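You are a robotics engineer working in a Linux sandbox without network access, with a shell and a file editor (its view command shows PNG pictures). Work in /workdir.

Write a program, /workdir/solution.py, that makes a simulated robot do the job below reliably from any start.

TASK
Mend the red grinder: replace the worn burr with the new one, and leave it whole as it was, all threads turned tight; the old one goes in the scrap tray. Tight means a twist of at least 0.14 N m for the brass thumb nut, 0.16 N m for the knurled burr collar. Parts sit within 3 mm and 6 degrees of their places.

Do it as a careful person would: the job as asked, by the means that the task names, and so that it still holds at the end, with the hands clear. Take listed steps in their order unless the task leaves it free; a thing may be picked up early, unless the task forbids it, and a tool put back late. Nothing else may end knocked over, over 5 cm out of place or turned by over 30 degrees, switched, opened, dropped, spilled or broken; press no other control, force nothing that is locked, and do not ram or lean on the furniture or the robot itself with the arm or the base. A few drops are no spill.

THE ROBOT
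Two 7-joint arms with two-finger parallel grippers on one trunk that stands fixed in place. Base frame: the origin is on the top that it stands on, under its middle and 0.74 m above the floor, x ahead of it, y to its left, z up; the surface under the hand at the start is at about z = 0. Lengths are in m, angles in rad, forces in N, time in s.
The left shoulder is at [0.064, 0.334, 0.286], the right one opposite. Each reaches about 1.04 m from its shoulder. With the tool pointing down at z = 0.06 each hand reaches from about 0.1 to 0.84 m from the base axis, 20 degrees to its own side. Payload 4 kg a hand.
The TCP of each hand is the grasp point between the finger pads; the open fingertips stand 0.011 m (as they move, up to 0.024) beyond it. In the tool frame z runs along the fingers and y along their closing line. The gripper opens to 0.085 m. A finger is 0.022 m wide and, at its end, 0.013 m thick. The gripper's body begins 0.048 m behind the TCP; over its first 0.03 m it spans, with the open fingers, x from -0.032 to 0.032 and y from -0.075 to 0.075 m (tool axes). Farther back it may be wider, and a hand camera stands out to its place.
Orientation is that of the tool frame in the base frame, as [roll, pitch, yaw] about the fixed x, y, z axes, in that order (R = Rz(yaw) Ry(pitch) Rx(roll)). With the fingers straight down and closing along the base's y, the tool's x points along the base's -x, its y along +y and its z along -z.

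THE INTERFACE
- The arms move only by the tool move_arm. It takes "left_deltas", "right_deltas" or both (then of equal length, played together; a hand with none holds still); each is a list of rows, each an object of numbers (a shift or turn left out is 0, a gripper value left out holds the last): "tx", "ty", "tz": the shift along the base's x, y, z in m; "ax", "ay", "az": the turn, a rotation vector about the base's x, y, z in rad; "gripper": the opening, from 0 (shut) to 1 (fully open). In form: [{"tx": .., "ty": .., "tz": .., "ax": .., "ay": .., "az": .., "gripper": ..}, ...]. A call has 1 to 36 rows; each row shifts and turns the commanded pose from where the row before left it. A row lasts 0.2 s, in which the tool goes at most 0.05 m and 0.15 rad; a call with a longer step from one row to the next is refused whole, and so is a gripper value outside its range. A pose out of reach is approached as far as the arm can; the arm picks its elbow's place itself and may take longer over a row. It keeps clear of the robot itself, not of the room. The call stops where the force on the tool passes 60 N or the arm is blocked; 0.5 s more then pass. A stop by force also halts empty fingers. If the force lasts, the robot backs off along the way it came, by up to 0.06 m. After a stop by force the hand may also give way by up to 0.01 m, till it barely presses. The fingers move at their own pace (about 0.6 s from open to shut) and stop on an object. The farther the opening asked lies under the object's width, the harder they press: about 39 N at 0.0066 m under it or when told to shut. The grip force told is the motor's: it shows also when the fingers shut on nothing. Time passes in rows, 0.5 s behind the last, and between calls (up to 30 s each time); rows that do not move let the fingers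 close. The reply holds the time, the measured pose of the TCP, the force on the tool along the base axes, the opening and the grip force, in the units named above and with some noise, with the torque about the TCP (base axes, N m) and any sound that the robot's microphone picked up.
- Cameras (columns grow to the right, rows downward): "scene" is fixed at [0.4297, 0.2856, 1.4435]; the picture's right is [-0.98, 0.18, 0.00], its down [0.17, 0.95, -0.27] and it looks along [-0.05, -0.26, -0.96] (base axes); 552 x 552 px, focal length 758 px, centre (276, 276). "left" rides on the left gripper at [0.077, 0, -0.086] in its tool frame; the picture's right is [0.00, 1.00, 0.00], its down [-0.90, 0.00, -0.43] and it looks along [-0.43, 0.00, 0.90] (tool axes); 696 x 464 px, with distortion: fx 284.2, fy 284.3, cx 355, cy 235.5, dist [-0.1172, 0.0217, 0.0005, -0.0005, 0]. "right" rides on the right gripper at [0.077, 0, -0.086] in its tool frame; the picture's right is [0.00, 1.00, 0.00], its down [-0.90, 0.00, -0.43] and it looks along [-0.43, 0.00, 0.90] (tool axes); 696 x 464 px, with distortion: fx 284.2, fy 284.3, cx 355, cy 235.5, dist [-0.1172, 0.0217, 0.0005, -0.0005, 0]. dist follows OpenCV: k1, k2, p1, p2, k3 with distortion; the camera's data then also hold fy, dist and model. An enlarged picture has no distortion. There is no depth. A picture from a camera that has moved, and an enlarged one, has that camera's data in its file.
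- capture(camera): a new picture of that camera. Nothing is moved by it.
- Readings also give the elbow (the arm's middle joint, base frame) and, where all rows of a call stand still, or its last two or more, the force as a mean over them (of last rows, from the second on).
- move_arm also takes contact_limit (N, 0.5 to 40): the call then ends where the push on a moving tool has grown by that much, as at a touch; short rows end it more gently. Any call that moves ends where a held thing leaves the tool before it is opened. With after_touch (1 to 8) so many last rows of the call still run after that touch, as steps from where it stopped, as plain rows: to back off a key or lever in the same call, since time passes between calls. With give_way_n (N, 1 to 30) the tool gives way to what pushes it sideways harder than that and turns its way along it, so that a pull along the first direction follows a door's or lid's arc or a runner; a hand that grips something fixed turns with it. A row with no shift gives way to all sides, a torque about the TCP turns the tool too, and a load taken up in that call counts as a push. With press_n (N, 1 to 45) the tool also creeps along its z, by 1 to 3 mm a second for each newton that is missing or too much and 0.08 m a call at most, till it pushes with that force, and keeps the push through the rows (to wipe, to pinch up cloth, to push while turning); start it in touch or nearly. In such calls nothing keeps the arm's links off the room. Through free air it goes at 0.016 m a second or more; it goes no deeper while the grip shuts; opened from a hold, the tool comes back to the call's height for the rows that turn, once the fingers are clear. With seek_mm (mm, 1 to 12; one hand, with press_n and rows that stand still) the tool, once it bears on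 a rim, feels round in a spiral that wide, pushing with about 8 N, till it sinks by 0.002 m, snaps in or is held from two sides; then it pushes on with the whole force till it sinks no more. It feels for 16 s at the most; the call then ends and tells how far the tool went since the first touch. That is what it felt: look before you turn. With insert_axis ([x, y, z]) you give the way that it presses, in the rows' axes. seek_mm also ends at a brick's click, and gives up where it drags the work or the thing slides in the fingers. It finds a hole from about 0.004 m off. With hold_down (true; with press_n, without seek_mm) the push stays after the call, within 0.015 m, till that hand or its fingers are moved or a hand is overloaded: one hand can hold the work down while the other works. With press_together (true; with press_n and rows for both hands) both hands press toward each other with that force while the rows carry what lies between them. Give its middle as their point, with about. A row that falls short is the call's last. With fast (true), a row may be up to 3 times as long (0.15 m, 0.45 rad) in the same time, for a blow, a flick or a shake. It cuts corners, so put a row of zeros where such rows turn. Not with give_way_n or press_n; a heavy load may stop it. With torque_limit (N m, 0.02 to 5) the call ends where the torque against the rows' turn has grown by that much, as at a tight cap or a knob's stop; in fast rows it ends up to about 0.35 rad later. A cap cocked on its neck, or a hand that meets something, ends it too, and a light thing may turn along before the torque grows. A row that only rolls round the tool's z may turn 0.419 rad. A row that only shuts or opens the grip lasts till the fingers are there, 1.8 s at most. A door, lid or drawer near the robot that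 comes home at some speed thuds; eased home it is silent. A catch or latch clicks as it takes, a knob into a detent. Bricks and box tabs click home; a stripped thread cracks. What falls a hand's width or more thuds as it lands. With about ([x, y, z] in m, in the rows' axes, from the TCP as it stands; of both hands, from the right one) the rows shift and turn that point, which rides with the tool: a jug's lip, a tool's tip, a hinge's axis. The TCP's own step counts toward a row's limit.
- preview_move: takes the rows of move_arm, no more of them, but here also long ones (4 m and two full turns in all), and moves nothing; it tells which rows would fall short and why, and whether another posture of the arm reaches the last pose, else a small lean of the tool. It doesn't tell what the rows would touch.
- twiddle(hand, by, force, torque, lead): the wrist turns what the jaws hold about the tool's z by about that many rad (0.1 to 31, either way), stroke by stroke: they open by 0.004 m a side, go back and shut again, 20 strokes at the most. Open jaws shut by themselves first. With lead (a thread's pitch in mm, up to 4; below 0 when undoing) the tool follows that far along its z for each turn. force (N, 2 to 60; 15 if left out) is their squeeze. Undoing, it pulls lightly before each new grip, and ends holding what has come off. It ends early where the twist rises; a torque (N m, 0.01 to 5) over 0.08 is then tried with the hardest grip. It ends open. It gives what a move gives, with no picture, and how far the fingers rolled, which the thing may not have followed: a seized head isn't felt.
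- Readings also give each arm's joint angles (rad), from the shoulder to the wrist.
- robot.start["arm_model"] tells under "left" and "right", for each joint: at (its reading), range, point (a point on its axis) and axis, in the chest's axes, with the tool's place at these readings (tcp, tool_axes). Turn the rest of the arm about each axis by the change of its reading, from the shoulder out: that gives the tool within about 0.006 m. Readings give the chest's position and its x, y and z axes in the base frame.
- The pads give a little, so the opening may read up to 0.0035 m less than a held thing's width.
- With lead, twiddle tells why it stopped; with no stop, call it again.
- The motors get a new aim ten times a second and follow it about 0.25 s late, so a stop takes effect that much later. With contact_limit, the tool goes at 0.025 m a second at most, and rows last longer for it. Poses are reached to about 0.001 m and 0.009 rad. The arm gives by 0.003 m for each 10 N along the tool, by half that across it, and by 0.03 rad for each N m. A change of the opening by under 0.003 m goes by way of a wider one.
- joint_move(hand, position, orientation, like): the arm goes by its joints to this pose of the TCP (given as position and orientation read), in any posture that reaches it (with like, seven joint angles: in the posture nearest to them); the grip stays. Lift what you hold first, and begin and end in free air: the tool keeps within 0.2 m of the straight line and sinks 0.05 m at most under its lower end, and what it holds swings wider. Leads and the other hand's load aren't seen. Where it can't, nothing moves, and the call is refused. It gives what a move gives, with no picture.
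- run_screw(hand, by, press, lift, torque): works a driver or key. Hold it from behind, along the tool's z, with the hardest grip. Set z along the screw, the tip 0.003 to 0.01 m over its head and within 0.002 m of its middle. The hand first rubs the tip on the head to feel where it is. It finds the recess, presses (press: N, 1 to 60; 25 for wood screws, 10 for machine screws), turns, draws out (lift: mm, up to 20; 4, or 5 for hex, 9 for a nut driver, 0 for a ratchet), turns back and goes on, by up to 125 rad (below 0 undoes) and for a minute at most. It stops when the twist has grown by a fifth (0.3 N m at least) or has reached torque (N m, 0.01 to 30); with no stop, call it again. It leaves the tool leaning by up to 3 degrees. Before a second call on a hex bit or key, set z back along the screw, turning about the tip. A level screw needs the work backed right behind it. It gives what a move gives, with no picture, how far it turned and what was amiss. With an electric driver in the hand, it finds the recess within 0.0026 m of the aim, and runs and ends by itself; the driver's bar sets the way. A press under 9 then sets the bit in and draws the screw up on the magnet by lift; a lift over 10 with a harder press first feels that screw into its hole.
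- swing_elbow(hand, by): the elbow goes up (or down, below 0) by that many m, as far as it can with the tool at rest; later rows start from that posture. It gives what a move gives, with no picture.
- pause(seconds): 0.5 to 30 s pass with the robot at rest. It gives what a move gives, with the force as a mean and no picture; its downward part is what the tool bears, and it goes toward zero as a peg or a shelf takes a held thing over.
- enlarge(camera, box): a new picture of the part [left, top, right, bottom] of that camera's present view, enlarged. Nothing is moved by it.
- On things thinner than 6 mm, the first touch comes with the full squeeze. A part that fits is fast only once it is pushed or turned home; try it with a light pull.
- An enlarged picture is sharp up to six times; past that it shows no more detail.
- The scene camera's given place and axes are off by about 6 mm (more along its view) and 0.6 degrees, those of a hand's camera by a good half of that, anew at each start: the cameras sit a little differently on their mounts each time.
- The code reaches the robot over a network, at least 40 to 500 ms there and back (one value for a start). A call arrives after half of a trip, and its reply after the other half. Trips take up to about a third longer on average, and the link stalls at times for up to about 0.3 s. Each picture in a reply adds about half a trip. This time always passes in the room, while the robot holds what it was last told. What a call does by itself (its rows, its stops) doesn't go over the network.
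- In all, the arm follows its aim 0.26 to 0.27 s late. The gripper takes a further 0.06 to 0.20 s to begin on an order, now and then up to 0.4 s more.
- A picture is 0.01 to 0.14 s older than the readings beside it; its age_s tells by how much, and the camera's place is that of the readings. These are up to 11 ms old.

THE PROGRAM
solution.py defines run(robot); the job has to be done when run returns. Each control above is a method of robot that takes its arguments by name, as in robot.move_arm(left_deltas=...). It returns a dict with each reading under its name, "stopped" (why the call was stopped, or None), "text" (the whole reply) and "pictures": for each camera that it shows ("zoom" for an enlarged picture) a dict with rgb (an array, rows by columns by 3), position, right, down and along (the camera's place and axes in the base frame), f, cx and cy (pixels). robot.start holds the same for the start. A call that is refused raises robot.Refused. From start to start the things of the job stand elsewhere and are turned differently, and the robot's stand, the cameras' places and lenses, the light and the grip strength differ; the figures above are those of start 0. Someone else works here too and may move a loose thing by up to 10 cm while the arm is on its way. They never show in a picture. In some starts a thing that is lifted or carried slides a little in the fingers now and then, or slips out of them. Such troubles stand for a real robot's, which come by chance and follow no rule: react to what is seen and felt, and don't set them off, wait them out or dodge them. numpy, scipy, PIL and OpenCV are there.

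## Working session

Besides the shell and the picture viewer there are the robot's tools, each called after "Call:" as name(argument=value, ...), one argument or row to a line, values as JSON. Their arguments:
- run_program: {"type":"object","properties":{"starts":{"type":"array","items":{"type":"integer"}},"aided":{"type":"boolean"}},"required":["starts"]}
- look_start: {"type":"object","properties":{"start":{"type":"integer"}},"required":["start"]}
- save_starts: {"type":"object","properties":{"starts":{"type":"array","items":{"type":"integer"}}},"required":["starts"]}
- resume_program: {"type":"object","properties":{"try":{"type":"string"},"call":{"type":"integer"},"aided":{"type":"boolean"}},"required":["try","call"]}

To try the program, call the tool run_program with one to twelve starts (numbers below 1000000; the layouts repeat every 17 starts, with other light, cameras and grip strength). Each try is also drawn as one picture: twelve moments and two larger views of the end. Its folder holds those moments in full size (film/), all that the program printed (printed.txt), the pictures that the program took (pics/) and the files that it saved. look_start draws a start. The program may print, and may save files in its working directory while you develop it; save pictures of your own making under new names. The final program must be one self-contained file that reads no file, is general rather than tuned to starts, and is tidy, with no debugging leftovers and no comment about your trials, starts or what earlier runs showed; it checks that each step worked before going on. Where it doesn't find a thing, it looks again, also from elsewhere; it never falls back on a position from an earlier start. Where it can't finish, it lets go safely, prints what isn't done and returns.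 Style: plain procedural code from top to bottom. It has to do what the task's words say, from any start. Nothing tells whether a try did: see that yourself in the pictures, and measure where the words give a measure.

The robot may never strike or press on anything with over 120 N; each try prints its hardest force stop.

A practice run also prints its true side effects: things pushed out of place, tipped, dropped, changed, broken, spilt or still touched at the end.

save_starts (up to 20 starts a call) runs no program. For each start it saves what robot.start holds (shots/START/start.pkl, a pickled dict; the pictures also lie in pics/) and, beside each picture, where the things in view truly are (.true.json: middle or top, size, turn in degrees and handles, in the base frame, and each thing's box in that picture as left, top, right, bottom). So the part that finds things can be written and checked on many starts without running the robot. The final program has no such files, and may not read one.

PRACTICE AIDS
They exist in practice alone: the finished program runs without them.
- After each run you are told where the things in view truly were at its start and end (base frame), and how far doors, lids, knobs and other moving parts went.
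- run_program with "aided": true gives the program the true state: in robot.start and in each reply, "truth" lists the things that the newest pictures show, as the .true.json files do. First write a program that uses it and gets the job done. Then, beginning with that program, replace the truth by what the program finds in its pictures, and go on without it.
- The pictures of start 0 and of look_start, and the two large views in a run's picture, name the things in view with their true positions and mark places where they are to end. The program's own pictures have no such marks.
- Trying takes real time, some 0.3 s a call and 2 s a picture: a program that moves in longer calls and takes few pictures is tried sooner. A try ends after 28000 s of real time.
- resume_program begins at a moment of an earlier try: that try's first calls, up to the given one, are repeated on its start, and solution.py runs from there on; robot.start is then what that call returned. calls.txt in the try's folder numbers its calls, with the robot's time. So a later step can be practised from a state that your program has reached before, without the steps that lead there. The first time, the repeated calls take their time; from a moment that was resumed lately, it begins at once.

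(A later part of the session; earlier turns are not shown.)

View /workdir/v/a.png

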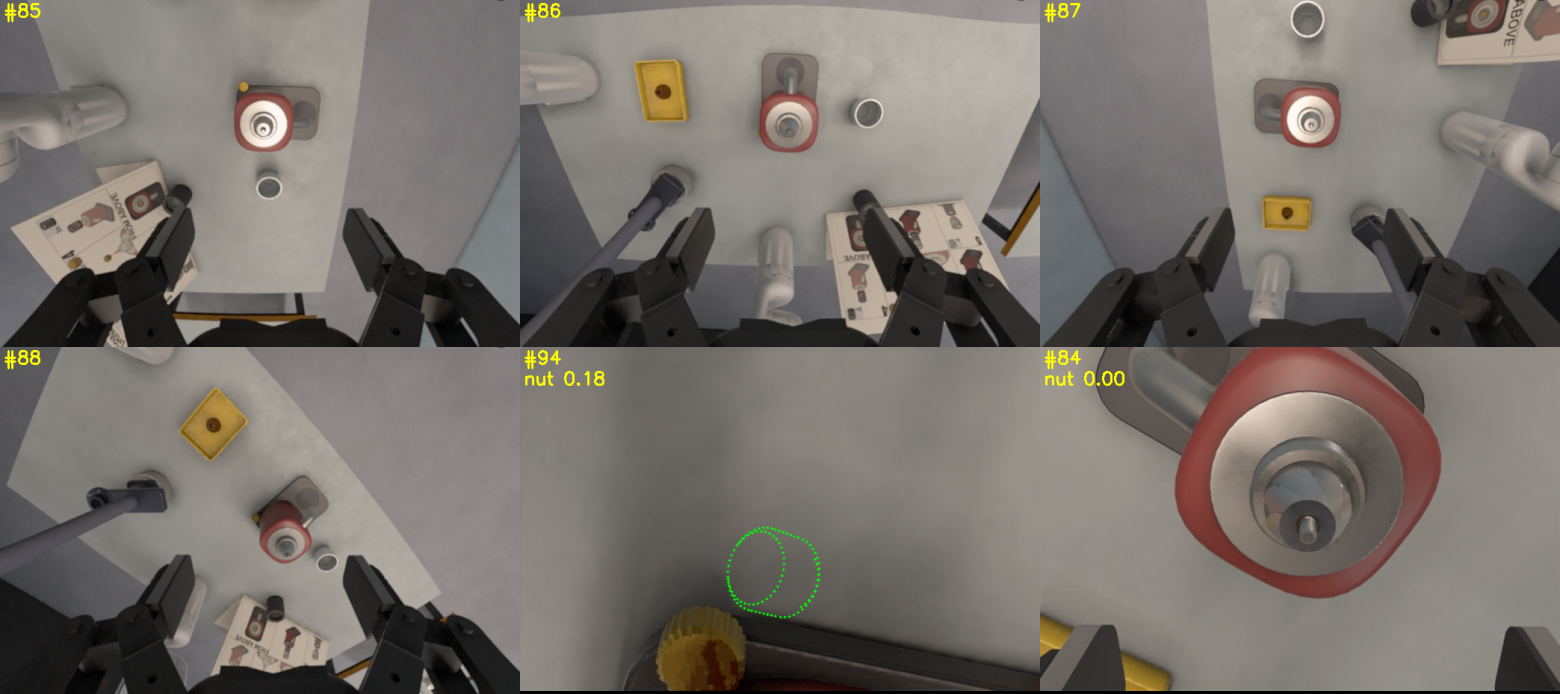

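```bash
cd /workdir && wc -l main.py && sed -n 1,520p main.py
```

```text
1447 main.py
"""Replace the worn burr of the red grinder.

The right hand does the work and its camera does the looking. Every part is a solid of
revolution, found by laying its outline over the edges of a picture.

A body is (name, foot, axis): a part, the middle of its underside, and the way to its top.
A pose is (x, y, z, yaw, lean) of the hand; lean turns it about the closing line, camera up.
"""
from itertools import chain

import cv2
import numpy as np
from scipy.spatial.transform import Rotation


class Slipped(Exception):
    """The held part has left the fingers."""


class Stuck(Exception):
    """The job can't go on."""


def describe(profile, rims, ribs=(0, 0), lying=(), waist=(0, 0), seat=0, entry=0, pitch=0, turns=0):
    """A part, from its measures in mm.

    profile: (radius, height) corners of half its section; rims: which corners are sharp;
    ribs, waist: the heights between which it is knurled, and between which it is gripped;
    lying: (tilt in degrees, height of the middle) of the ways it rests on its side;
    seat, entry: the height of its foot when fitted, and where it first meets the grinder;
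    pitch, turns: its thread.
    """
    inside = np.zeros((800, 280), np.uint8)
    cv2.fillPoly(inside, [np.round(np.array(profile) * 4).astype(np.int32)], 1)
    profile = np.array(profile) / 1000
    return dict(profile=profile, rims=rims, inside=cv2.erode(inside, np.ones((5, 5), np.uint8)) > 0,
                radius=profile[:, 0].max(), height=profile[:, 1].max(), lying=lying,
                ribs=np.array(ribs) / 1000, waist=np.array(waist) / 1000, seat=seat / 1000, entry=entry / 1000,
                lead=pitch / 1000 / (2 * np.pi), thread=turns * 2 * np.pi)


BURR = describe([(5.6, 0), (17, 0), (17, 6.5), (10, 24), (4.3, 24), (4.3, 1.3)], [0, 1, 3, 4],
                lying=[(115, 14)], waist=(3, 4), seat=152, entry=186)
PARTS = {
    'grinder': describe([(0, 130), (39.8, 130), (39.8, 140), (23, 140), (23, 149), (20.9, 152), (4, 152),
                         (4, 174), (3, 174), (3, 185), (2.4, 186), (0, 186)], [2, 3, 5, 10]),
    'worn burr': BURR,
    'new burr': BURR,
    'nut': describe([(4.3, 0), (7.9, 0), (7.9, 2), (10.3, 2.9), (10.3, 13.5), (9, 15), (0, 15), (0, 12), (3, 12),
                     (3, 1.3)], [0, 1, 2, 5], ribs=(4, 13), lying=[(90, 10.4), (52, 10)], waist=(7, 9), seat=176,
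                    entry=186, pitch=1, turns=6),
    'collar': describe([(23.5, 0), (29, 0), (30, 1.5), (30, 64.5), (29, 66), (22.5, 66), (22.5, 55), (20.3, 55),
                        (14.1, 35.5), (18.5, 14), (23.5, 14)], [0, 1, 4, 5, 7, 9], ribs=(44, 64), lying=[(90, 30)],
                       waist=(21, 45), seat=140, entry=153, pitch=1.5, turns=2),
    'funnel': describe([(16.9, 0), (19, 0), (20.6, 4), (20.6, 11), (25, 11), (30, 27), (30, 56), (27.7, 56),
                        (27.7, 28), (16.5, 9)], [0, 1, 4, 6, 7], lying=[(90, 30), (73, 29)], waist=(36, 38),
                       seat=195, entry=206),
}
GRINDER_TOP, GRINDER_BASE = 0.140, 0.014
BASE_SIZE, BASE_AHEAD = np.array([0.187, 0.120]), 0.032
TRAY_SIZE, TRAY_RIM, TRAY_FLOOR = np.array([0.130, 0.100]), 0.028, 0.004
TIGHT, TIGHT_ENOUGH = 0.30, 0.22  # N m: the twist aimed at, and the least if the fingers slide first

TRIES = 16
UP = np.array([0.0, 0.0, 1.0])
FULL_OPENING = 0.085
HIGH = 0.33  # the hand passes over everything at this height
SAG = 0.03  # how far a part may have slid down in the fingers unnoticed
LOOKOUT = 0.42
ELBOW_LOW = 0.45
YAW_LOW, YAW_EASY, YAW_HIGH = -4.65, -2.4, -0.55  # the wrist's range, for the hand pointing down
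YAWS = np.linspace(-4.2, -0.6, 13)
LEANS = np.radians([-38, -20, 0, 24, 48])
HOME = np.array([0.38, -0.2, 0.45, -np.pi / 2, 0])
HOME_POSTURE = [0.4, 0.2, 0, 1.4, 0, 1.6, 1.1]
LEFT_LOOKOUT = np.array([0.3, 0.08, 0.45, -np.pi / 2, 0])
LEFT_REST = np.array([0.27, 0.45, 0.45])
CELL = 0.0025
CELLS = np.dstack(np.meshgrid(np.arange(-0.15, 0.9, CELL), np.arange(-0.8, 0.55, CELL), [0.0], indexing='ij'))

# How far a fit may stray from its guess: shifts along, then turns about x, y, z.
STANDING = np.array([0.003, 0.003, 0.0005, 0.003, 0.003, 0.01])
RESTING = np.array([0.003, 0.003, 0.0005, 0.03, 0.03, 0.3])
PROPPED = np.array([0.005, 0.005, 0.006, 0.3, 0.3, 0.3])
SLIDING = np.array([0.0007, 0.0007, 0.004, 0.04, 0.04, 0.01])
MOUNTING = np.array([0.004, 0.004, 0.006, 0.006, 0.006, 0.006])
# The share of an outline that lies on edges: if there may be something, if it is found, if it is plain.
FAINT, FOUND, PLAIN = 0.25, 0.5, 0.62

arm = {}     # the robot, its last reply, the pose it is aimed at and what it holds
camera = {}  # the hand camera's lens and its place on the hand
world = {}   # the bodies, the tray, the grinder's heading, the table's map and the grips that failed


# ---------------------------------------------------------------- geometry

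def unit(vector):
    return vector / np.maximum(np.linalg.norm(vector, axis=-1, keepdims=True), 1e-9)


def level(angle):
    """The level direction at this angle from x."""
    return np.array([np.cos(angle), np.sin(angle), 0])


def apart(a, b):
    """Distance seen from above."""
    return np.linalg.norm(a[..., :2] - b[..., :2], axis=-1)


def grid(reach, step, heights=(0,)):
    """Shifts that fill a disc, at each of the heights."""
    line = np.arange(-round(reach / step), round(reach / step) + 1) * step
    return np.array([(x, y, z) for x in line for y in line if np.hypot(x, y) < reach * 1.02 for z in heights])


def within(points, centre, angle, size):
    """Which points lie over a rectangle."""
    sides = np.column_stack([level(angle), level(angle + np.pi / 2)])
    return (np.abs((points - centre) @ sides) < size / 2).all(-1)


def middle(body):
    name, foot, axis = body
    return foot + axis * PARTS[name]['height'] / 2


def tilt(body):
    return np.arccos(np.clip(body[2][2], -1, 1))


def span(body, direction=UP):
    """Where a body begins and ends along a direction."""
    name, foot, axis = body
    radii, heights = PARTS[name]['profile'].T
    centres, bulge = (foot + heights[:, None] * axis) @ direction, radii * np.linalg.norm(np.cross(axis, direction))
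    return (centres - bulge).min(), (centres + bulge).max()


def girth(body):
    """The radius of a body seen from above."""
    part = PARTS[body[0]]
    return np.hypot(part['radius'], part['height'] / 2 * np.sin(tilt(body)))


def slanted(angle, heading):
    """The direction at this angle from upright."""
    return np.sin(angle) * level(heading) + np.cos(angle) * UP


def rest_poses(name, point):
    """The ways in which a part can rest on a level surface at this point."""
    part = PARTS[name]
    poses = [(UP, part['height'] / 2), (-UP, part['height'] / 2)]
    poses += [(slanted(np.radians(degrees), heading), height / 1000) for degrees, height in part['lying']
              for heading in np.arange(0, 2 * np.pi, 0.0027 / part['radius'])]
    return [[(name, point + height * UP - axis * part['height'] / 2, axis)] for axis, height in poses]


def propped_poses(name, point):
    """A part turned every way, with its lowest point at the height of this one."""
    axes = [slanted(np.arccos(1 - i / 110), 2.4 * i) for i in range(220)]
    bodies = [(name, -axis * PARTS[name]['height'] / 2, axis) for axis in axes]
    return [[(name, point + body[1] - span(body)[0] * UP, body[2])] for body in bodies]


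def attitude(poses):
    return Rotation.from_euler('yz', np.stack([poses[..., 4] + np.pi, poses[..., 3]], -1))


def raised(pose, by):
    return pose + [0, 0, by, 0, 0]


def fingertip(opening):
    """How far the fingertips stand beyond the TCP."""
    return np.interp(opening, [0.021, 0.034, 0.047, 0.061, 0.085], [0.0243, 0.0232, 0.0217, 0.0187, 0.0107])


# ---------------------------------------------------------------- pictures

def project(picture, points):
    seen = (points - picture['eye']) @ picture['axes']
    plane = seen[..., :2] / np.maximum(seen[..., 2:], 1e-3)
    if 'dist' in picture:
        square = np.minimum((plane ** 2).sum(-1, keepdims=True), 9)
        plane = plane * (1 + picture['dist'][0] * square + picture['dist'][1] * square ** 2)
    return plane * picture['f'] + [picture['cx'], picture['cy']]


def pixel_size(picture, points):
    return (points - picture['eye']) @ picture['axes'][:, 2] / picture['f']


def sample(image, pixels):
    pixels = pixels.astype(np.float32)
    return cv2.remap(image, pixels[..., 0], pixels[..., 1], cv2.INTER_LINEAR)


def given_axes(picture):
    return np.column_stack([picture['right'], picture['down'], picture['along']])


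def placed(picture, mount):
    """The picture with the places of the hand and of the camera, which sits off by mount."""
    axes = given_axes(picture)
    position, tool = picture['position'] - camera['bias'], axes @ camera['axes'].T
    return dict(picture, eye=position + axes @ mount[:3], axes=axes @ Rotation.from_rotvec(mount[3:]).as_matrix(),
                tcp=position - tool @ camera['offset'], tool=tool)


def develop(picture):
    """Add the slopes of the picture and the directions of its edges, as doubled angles."""
    image = cv2.GaussianBlur(picture['rgb'].astype(np.float32), (0, 0), 1.3)
    gx, gy = cv2.Sobel(image, -1, 1, 0, scale=0.125), cv2.Sobel(image, -1, 0, 1, scale=0.125)
    grain = max(2.2 * np.median(np.hypot(gx, gy).max(2)), 0.35)
    edges = cv2.Canny((gx * 100).astype(np.int16), (gy * 100).astype(np.int16), 100 * grain, 160 * grain,
                      L2gradient=True) > 0
    ways = unit(np.dstack([(gx * gx - gy * gy).sum(2), (2 * gx * gy).sum(2)])) * edges[..., None]
    return dict(placed(picture, camera['mount']), gx=gx, gy=gy, grain=grain, ways=ways.astype(np.float32),
                opening=arm['reply']['right_opening'])


def capture():
    return develop(arm['robot'].capture(camera='right')['pictures']['right'])


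def zoom(point, radius):
    """An enlarged picture of the ball about this point."""
    view = dict(camera['lens'], eye=arm['at'] + arm['tool'].apply(camera['offset']),
                axes=arm['tool'].as_matrix() @ camera['axes'])
    size = np.array(view['rgb'].shape[1::-1])
    half = np.clip(1.1 * radius / pixel_size(view, point), size[1] / 12, size[1] / 2)
    centre = np.clip(project(view, point), half, size - half)
    box = [int(corner) for corner in (*(centre - half), *(centre + half))]
    return develop(arm['robot'].enlarge(camera='right', box=box)['pictures']['zoom'])


def in_view(picture, points):
    """Which points are in the picture and not behind the gripper."""
    pixels = project(picture, points)
    seen = ((pixels > 2) & (pixels < np.array(picture['rgb'].shape[1::-1]) - 3)).all(-1)
    eye = (picture['eye'] - picture['tcp']) @ picture['tool']
    rays = (points - picture['eye']) @ picture['tool']
    for plane in (0.013, 0, -0.013):
        part = (eye[0] - plane) / np.maximum(-rays[..., 0], 1e-6)
        out = np.abs(eye[1] + part * rays[..., 1]) - picture['opening'] / 2
        depth = eye[2] + part * rays[..., 2]
        finger = ((depth < fingertip(picture['opening']) + 0.002) & (out > -0.001)
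                  & (out < 0.016 + np.maximum(0, 0.005 - depth)))
        seen &= ~((part < 1) & (finger | (depth < -0.028)))
    return seen


# ---------------------------------------------------------------- fitting outlines to edges

def hidden(points, eye, bodies):
    """Which points have one of the bodies between them and the eye."""
    rays = points[:, None] + unit(eye - points)[:, None] * np.arange(0.001, 0.13, 0.0012)[:, None]
    blocked = np.zeros(len(points), bool)
    for name, foot, axis in bodies:
        height = (rays - foot) @ axis
        radius = np.sqrt(np.abs(((rays - foot) ** 2).sum(-1) - height ** 2))
        row, column = np.clip(height * 4000 + 0.5, 0, 799), np.clip(radius * 4000 + 0.5, 0, 279)
        blocked |= (PARTS[name]['inside'][row.astype(int), column.astype(int)] & (height > 0)).any(1)
    return blocked


def outline(picture, bodies, others=()):
    """Points and tangents along the rims, contours and ribs of the bodies, as far as they show."""
    points, tangents = [], []
    for name, foot, axis in bodies:
        part = PARTS[name]
        step = 0.001 + part['radius'] / 25
        eye_height = (picture['eye'] - foot) @ axis
        toward = picture['eye'] - foot - eye_height * axis
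        eye_radius, toward = np.linalg.norm(toward), unit(toward)
        across = np.cross(axis, toward)
        faces = np.roll(part['profile'], -1, 0) - part['profile']
        for i, (radius, height) in enumerate(part['profile']):
            angles = np.linspace(0, 2 * np.pi, int(2 * np.pi * radius / step), endpoint=False)
            below, above = [rise * (eye_radius * np.cos(angles) - radius) > flare * (eye_height - height)
                            for flare, rise in (faces[i - 1], faces[i])]
            convex = faces[i - 1, 0] * faces[i, 1] > faces[i - 1, 1] * faces[i, 0]
            angles = angles[below | above if i in part['rims'] else (below ^ above) & convex][:, None]
            points.append(foot + height * axis + radius * (np.cos(angles) * toward + np.sin(angles) * across))
            tangents.append(np.cos(angles) * across - np.sin(angles) * toward)
            flare, rise = faces[i]
            grazing = (radius + flare / rise * (eye_height - height)) / eye_radius if rise > step else 1
            for side in (-1, 1) if abs(grazing) < 1 else ():
                out = grazing * toward + side * np.sqrt(1 - grazing ** 2) * across
                line, count = rise * axis + flare * out, int(rise / step)
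                points.append(foot + height * axis + radius * out + np.outer((np.arange(count) + 0.5) / count, line))
                tangents.append(np.tile(unit(line), (count, 1)))
        for angle in (-0.7, -0.35, 0, 0.35, 0.7) if eye_radius > abs(eye_height) else ():
            heights = np.arange(*part['ribs'], step)[:, None]
            points.append(foot + heights * axis + part['radius'] * (np.cos(angle) * toward + np.sin(angle) * across))
            tangents.append(np.tile(axis, (len(heights), 1)))
    points, tangents = np.vstack(points), np.vstack(tangents)
    seen = in_view(picture, points) & ~hidden(points, picture['eye'], [*bodies, *others])
    return points[seen], tangents[seen]


def normals(picture, points, tangents):
    return unit(project(picture, points + 1e-4 * tangents) - project(picture, points))[:, ::-1] * [1, -1]


def spread(picture, point, tolerance):
    """The directions of the edges, widened by a tolerance in metres at this point."""
    width = max(1.0, tolerance / pixel_size(picture, point))
    field = cv2.GaussianBlur(picture['ways'], (0, 0), width) * (2.5 * width)
    return (field / np.maximum(np.linalg.norm(field, axis=2, keepdims=True), 1)).astype(np.float32)


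def agreement(pictures, fields, bodies, others, shifts):
    """For each shift, the share of the outline that runs along edges; and the outline's length."""
    total, count = np.zeros(len(shifts)), 0
    for picture, field in zip(pictures, fields):
        points, tangents = outline(picture, bodies, others)
        if len(points) >= 20:
            thin = 1 + int(len(points) * np.sqrt(len(shifts)) / 4000)
            x, y = normals(picture, points[::thin], tangents[::thin]).T
            edges = sample(field, project(picture, points[::thin] + shifts[:, None]))
            total += len(points) * (edges * np.column_stack([x * x - y * y, 2 * x * y])).sum(2).mean(1)
            count += len(points)
    return total / max(count, 1), count


def unexplained(picture, bodies):
    """The picture without the edges that these bodies account for."""
    kept = np.ones(picture['rgb'].shape[:2], np.uint8)
    for point in outline(picture, bodies)[0] if bodies else ():
        cv2.circle(kept, np.round(project(picture, point)).astype(int).tolist(),
                   int(1 + 0.001 / pixel_size(picture, point)), 0, -1)
    return dict(picture, ways=picture['ways'] * kept[..., None])


def trace(picture, points, tangents, reach):
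    """The outline's points that have an edge within reach, with that edge's pixel and normal."""
    pixels, normal = project(picture, points), normals(picture, points, tangents)
    reach = max(2.5, reach / pixel_size(picture, points[0]))
    steps = np.linspace(-reach, reach, 41)
    lines = pixels[:, None] + normal[:, None] * steps[:, None]
    gx, gy = sample(picture['gx'], lines), sample(picture['gy'], lines)
    x, y = normal.T[..., None, None]
    across, along = np.linalg.norm(gx * x + gy * y, axis=2), np.linalg.norm(gy * x - gx * y, axis=2)
    peaks = (across >= np.roll(across, 1, 1)) & (across >= np.roll(across, -1, 1))
    peaks &= (across > 1.5 * picture['grain']) & (across > 2 * along) & (np.abs(steps) < reach)
    merit = peaks * np.sqrt(across) * np.exp(-1.5 * (steps / reach) ** 2)
    found = merit.max(1) > 0
    return points[found], (pixels + normal * steps[merit.argmax(1)][:, None])[found], normal[found]


def misses(picture, points, pixels, normal):
    """How far, in metres, the points lie from their edges."""
    return ((project(picture, points) - pixels) * normal).sum(1) * pixel_size(picture, points)


def adjust(misses_of, unknowns, slack, rounds=6):
    """Robust least squares, with each unknown expected within its slack of zero."""
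    for _ in range(rounds):
        miss = misses_of(unknowns)
        slope = np.column_stack([(misses_of(unknowns + 1e-5 * one) - miss) / 1e-5 for one in np.eye(len(slack))])
        weight = 1 / (1 + (miss / 0.0003) ** 2) / 0.0008 ** 2
        unknowns = unknowns - np.linalg.solve(slope.T @ (weight[:, None] * slope) + np.diag(slack ** -2),
                                              slope.T @ (weight * miss) + unknowns / slack ** 2)
    return unknowns


def refine(pictures, bodies, others, slack, reach):
    """Shift and turn the bodies, as one, until their outline lies on the edges."""
    pivot, motion, moved = middle(bodies[0]), np.zeros(6), bodies

    def carried(arms, by):
        return Rotation.from_rotvec(by[3:]).apply(arms) + pivot + by[:3]

    def misses_of(by):
        return np.concatenate([misses(picture, carried(arms, by), *edges) for picture, arms, edges in views])

    for reach in np.linspace(reach, 0.0006, 3 + int(reach / 0.0006)):
        views = []
        for picture in pictures:
            points, tangents = outline(picture, moved, others)
            points, *edges = trace(picture, points, tangents, reach) if len(points) >= 20 else [[]]
            if len(points) >= 10:
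                views.append((picture, Rotation.from_rotvec(-motion[3:]).apply(points - pivot - motion[:3]), edges))
        if not views:
            break
        motion = adjust(misses_of, motion, slack)
        moved = [(name, carried(foot - pivot, motion), Rotation.from_rotvec(motion[3:]).apply(axis))
                 for name, foot, axis in bodies]
    return moved


def best_fit(pictures, guesses, others, slack, reach, heights):
    """Shift each guess about, refine the likeliest; give the merit, bodies and score of the best."""
    step = np.clip(reach / 10, 0.0008, 0.003)
    shifts, point = grid(reach, step, heights), middle(guesses[0][0])
    fields, rough = [spread(picture, point, 0.55 * step) for picture in pictures], []
    for bodies in guesses:
        scores, length = agreement(pictures, fields, bodies, others if reach < 0.015 else (), shifts)
        shifted = [(name, foot + shifts[scores.argmax()], axis) for name, foot, axis in bodies]
        rough.append(((scores.max() - 0.2) * np.sqrt(length), shifted))
    fields, fine = [spread(picture, point, 0.0004) for picture in pictures], []
    for _, bodies in sorted(rough, key=lambda entry: -entry[0])[:8]:
        bodies = refine(pictures, bodies, others, slack, max(step, 0.0012))
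        (score,), length = agreement(pictures, fields, bodies, others, np.zeros((1, 3)))
        fine.append(((score - 0.2) * np.sqrt(length), bodies, score))
    return max(fine, key=lambda entry: entry[0])


def locate(pictures, guesses, others, slack, reach, heights=(0,)):
    """Fit the guesses (lists of bodies) within reach of their place; give the best and its score.

    Where a wide search leaves doubt, every guess is tried again, more finely, where the best one lay.
    """
    fits = [best_fit(pictures, guesses, others, slack, reach, heights)]
    _, (first, *_), score = fits[0]
    if reach > 0.01 and FAINT < score < 0.75:
        shift = (middle(first) - middle(guesses[0][0])) * [1, 1, 0]
        guesses = [[(name, foot + shift, axis) for name, foot, axis in bodies] for bodies in guesses]
        fits.append(best_fit(pictures, guesses, others, slack, 0.005, heights))
    return max(fits, key=lambda entry: entry[0])[1:]


# ---------------------------------------------------------------- colours and the table from above

def tints(rgb):
    """Brightness, redness and yellowness on a log scale, so that light only adds to them."""
    red, green, blue = np.moveaxis(np.log(rgb + 3.0), -1, 0)
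    return np.stack([(red + green + blue) / 3, red - green, green - blue], -1).astype(np.float32)


def overhead(picture, height):
    """The tints at this height over each cell, measured from the table's, and which cells show."""
    points = CELLS + height * UP
    seen = in_view(picture, points)
    tint = sample(tints(cv2.GaussianBlur(picture['rgb'].astype(np.float32), (0, 0), 1)), project(picture, points))
    table = seen & world['table']
    table_tint = np.median(tint[table if table.any() else seen], 0)
    world.setdefault('tint', table_tint)
    return tint - table_tint, seen


def right_colour(picture, body):
    """Tell brass, rust and the grey metals apart, allowing for glints and reflections."""
    points = outline(picture, [body])[0]
    if not len(points):
        return False
    inner = project(picture, (points + points.mean(0)) / 2)[None]
    _, red, yellow = np.percentile(tints(sample(picture['rgb'], inner)[0]) - world['tint'], (25, 75), axis=0).T
    return yellow[1] > 0.5 if body[0] == 'nut' else red[1] > 0.4 if body[0] == 'worn burr' else red[0] < 0.35


def disc(radius):
    size = 2 * int(radius / CELL) + 1
    return cv2.getStructuringElement(cv2.MORPH_ELLIPSE, (size, size))


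def morph(mask, operation, radius):
    return cv2.morphologyEx(mask.astype(np.uint8), operation, disc(radius)) > 0


def patches(mask, least_area):
    """The connected parts of a mask, largest first."""
    _, labels, stats, _ = cv2.connectedComponentsWithStats(mask.astype(np.uint8))
    areas = stats[:, cv2.CC_STAT_AREA] * CELL ** 2
    return [labels == i for i in np.argsort(-areas) if i and areas[i] > least_area]


def texture(tint):
    """For each cell the strength of an edge there, its direction, and whether it is bare table."""
    gx, gy = [cv2.Sobel(tint[..., 0], -1, *order, scale=0.125) for order in ((1, 0), (0, 1))]
    strength = np.clip((np.hypot(gx, gy) - 0.012) / 0.03, 0, 1)
    bare = (np.abs(cv2.blur(tint[..., 2] - tint[..., 1], (3, 3))) < 0.04) & (strength < 0.5) & (tint[..., 0] > -0.7)
    return strength, strength[..., None] * unit(np.dstack([gx * gx - gy * gy, 2 * gx * gy])), bare


def bare_table(picture):
    tint, seen = overhead(picture, 0)
    bare = morph(seen & texture(tint)[2], cv2.MORPH_OPEN, 0.012)
    return np.any([np.zeros_like(bare), *patches(bare, 0.03)], axis=0)


def peaks(merit, blur, spacing, least):
    """The points of the table where a map of merit peaks, the highest first."""
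    merit = merit * morph(world['table'], cv2.MORPH_DILATE, 0.03)
    merit = cv2.GaussianBlur(merit.astype(np.float32), (0, 0), blur / CELL)
    tops = (merit == cv2.dilate(merit, disc(spacing))) & (merit > least)
    return CELLS[tops][np.argsort(-merit[tops])]


def likely_places(picture, name):
    """Points of the table with something of this part's size on them, the likeliest first."""
    radius = 1.25 * PARTS[name]['radius'] + 0.004
    tint, seen = overhead(picture, PARTS[name]['height'] / 2)
    strength, ways, bare = texture(tint)
    inner = disc(radius).astype(np.float32)
    ring = disc(radius + 0.02).astype(np.float32)
    ring -= np.pad(inner, (len(ring) - len(inner)) // 2)

    def mean(image, window):
        return cv2.filter2D(image.astype(np.float32), -1, window / window.sum())

    curved = mean(strength * seen, inner) - np.linalg.norm(mean(ways * seen[..., None], inner), axis=2)
    return peaks(np.sqrt(np.maximum(curved, 0)) * mean(bare & seen, ring) ** 2 * seen, 0.15 * radius, radius, 0.08)


def new_edges(before, now, height):
    """For each cell, the edge that is new since an earlier picture, and whether both show it freely."""
    covered = np.zeros(now['rgb'].shape[:2], np.uint8)
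    for body in world['bodies'].values():
        pixels = project(now, outline(now, [body])[0]).astype(np.int32)
        if len(pixels):
            cv2.fillConvexPoly(covered, cv2.convexHull(pixels), 1)
    (old, seen_before), (new, seen_now) = overhead(before, height), overhead(now, height)
    free = morph(seen_before & seen_now & (sample(covered, project(now, CELLS + height * UP)) == 0),
                 cv2.MORPH_ERODE, 0.01)
    return free * np.maximum(texture(new)[0] - cv2.dilate(texture(old)[0], disc(0.005)), 0), free
```

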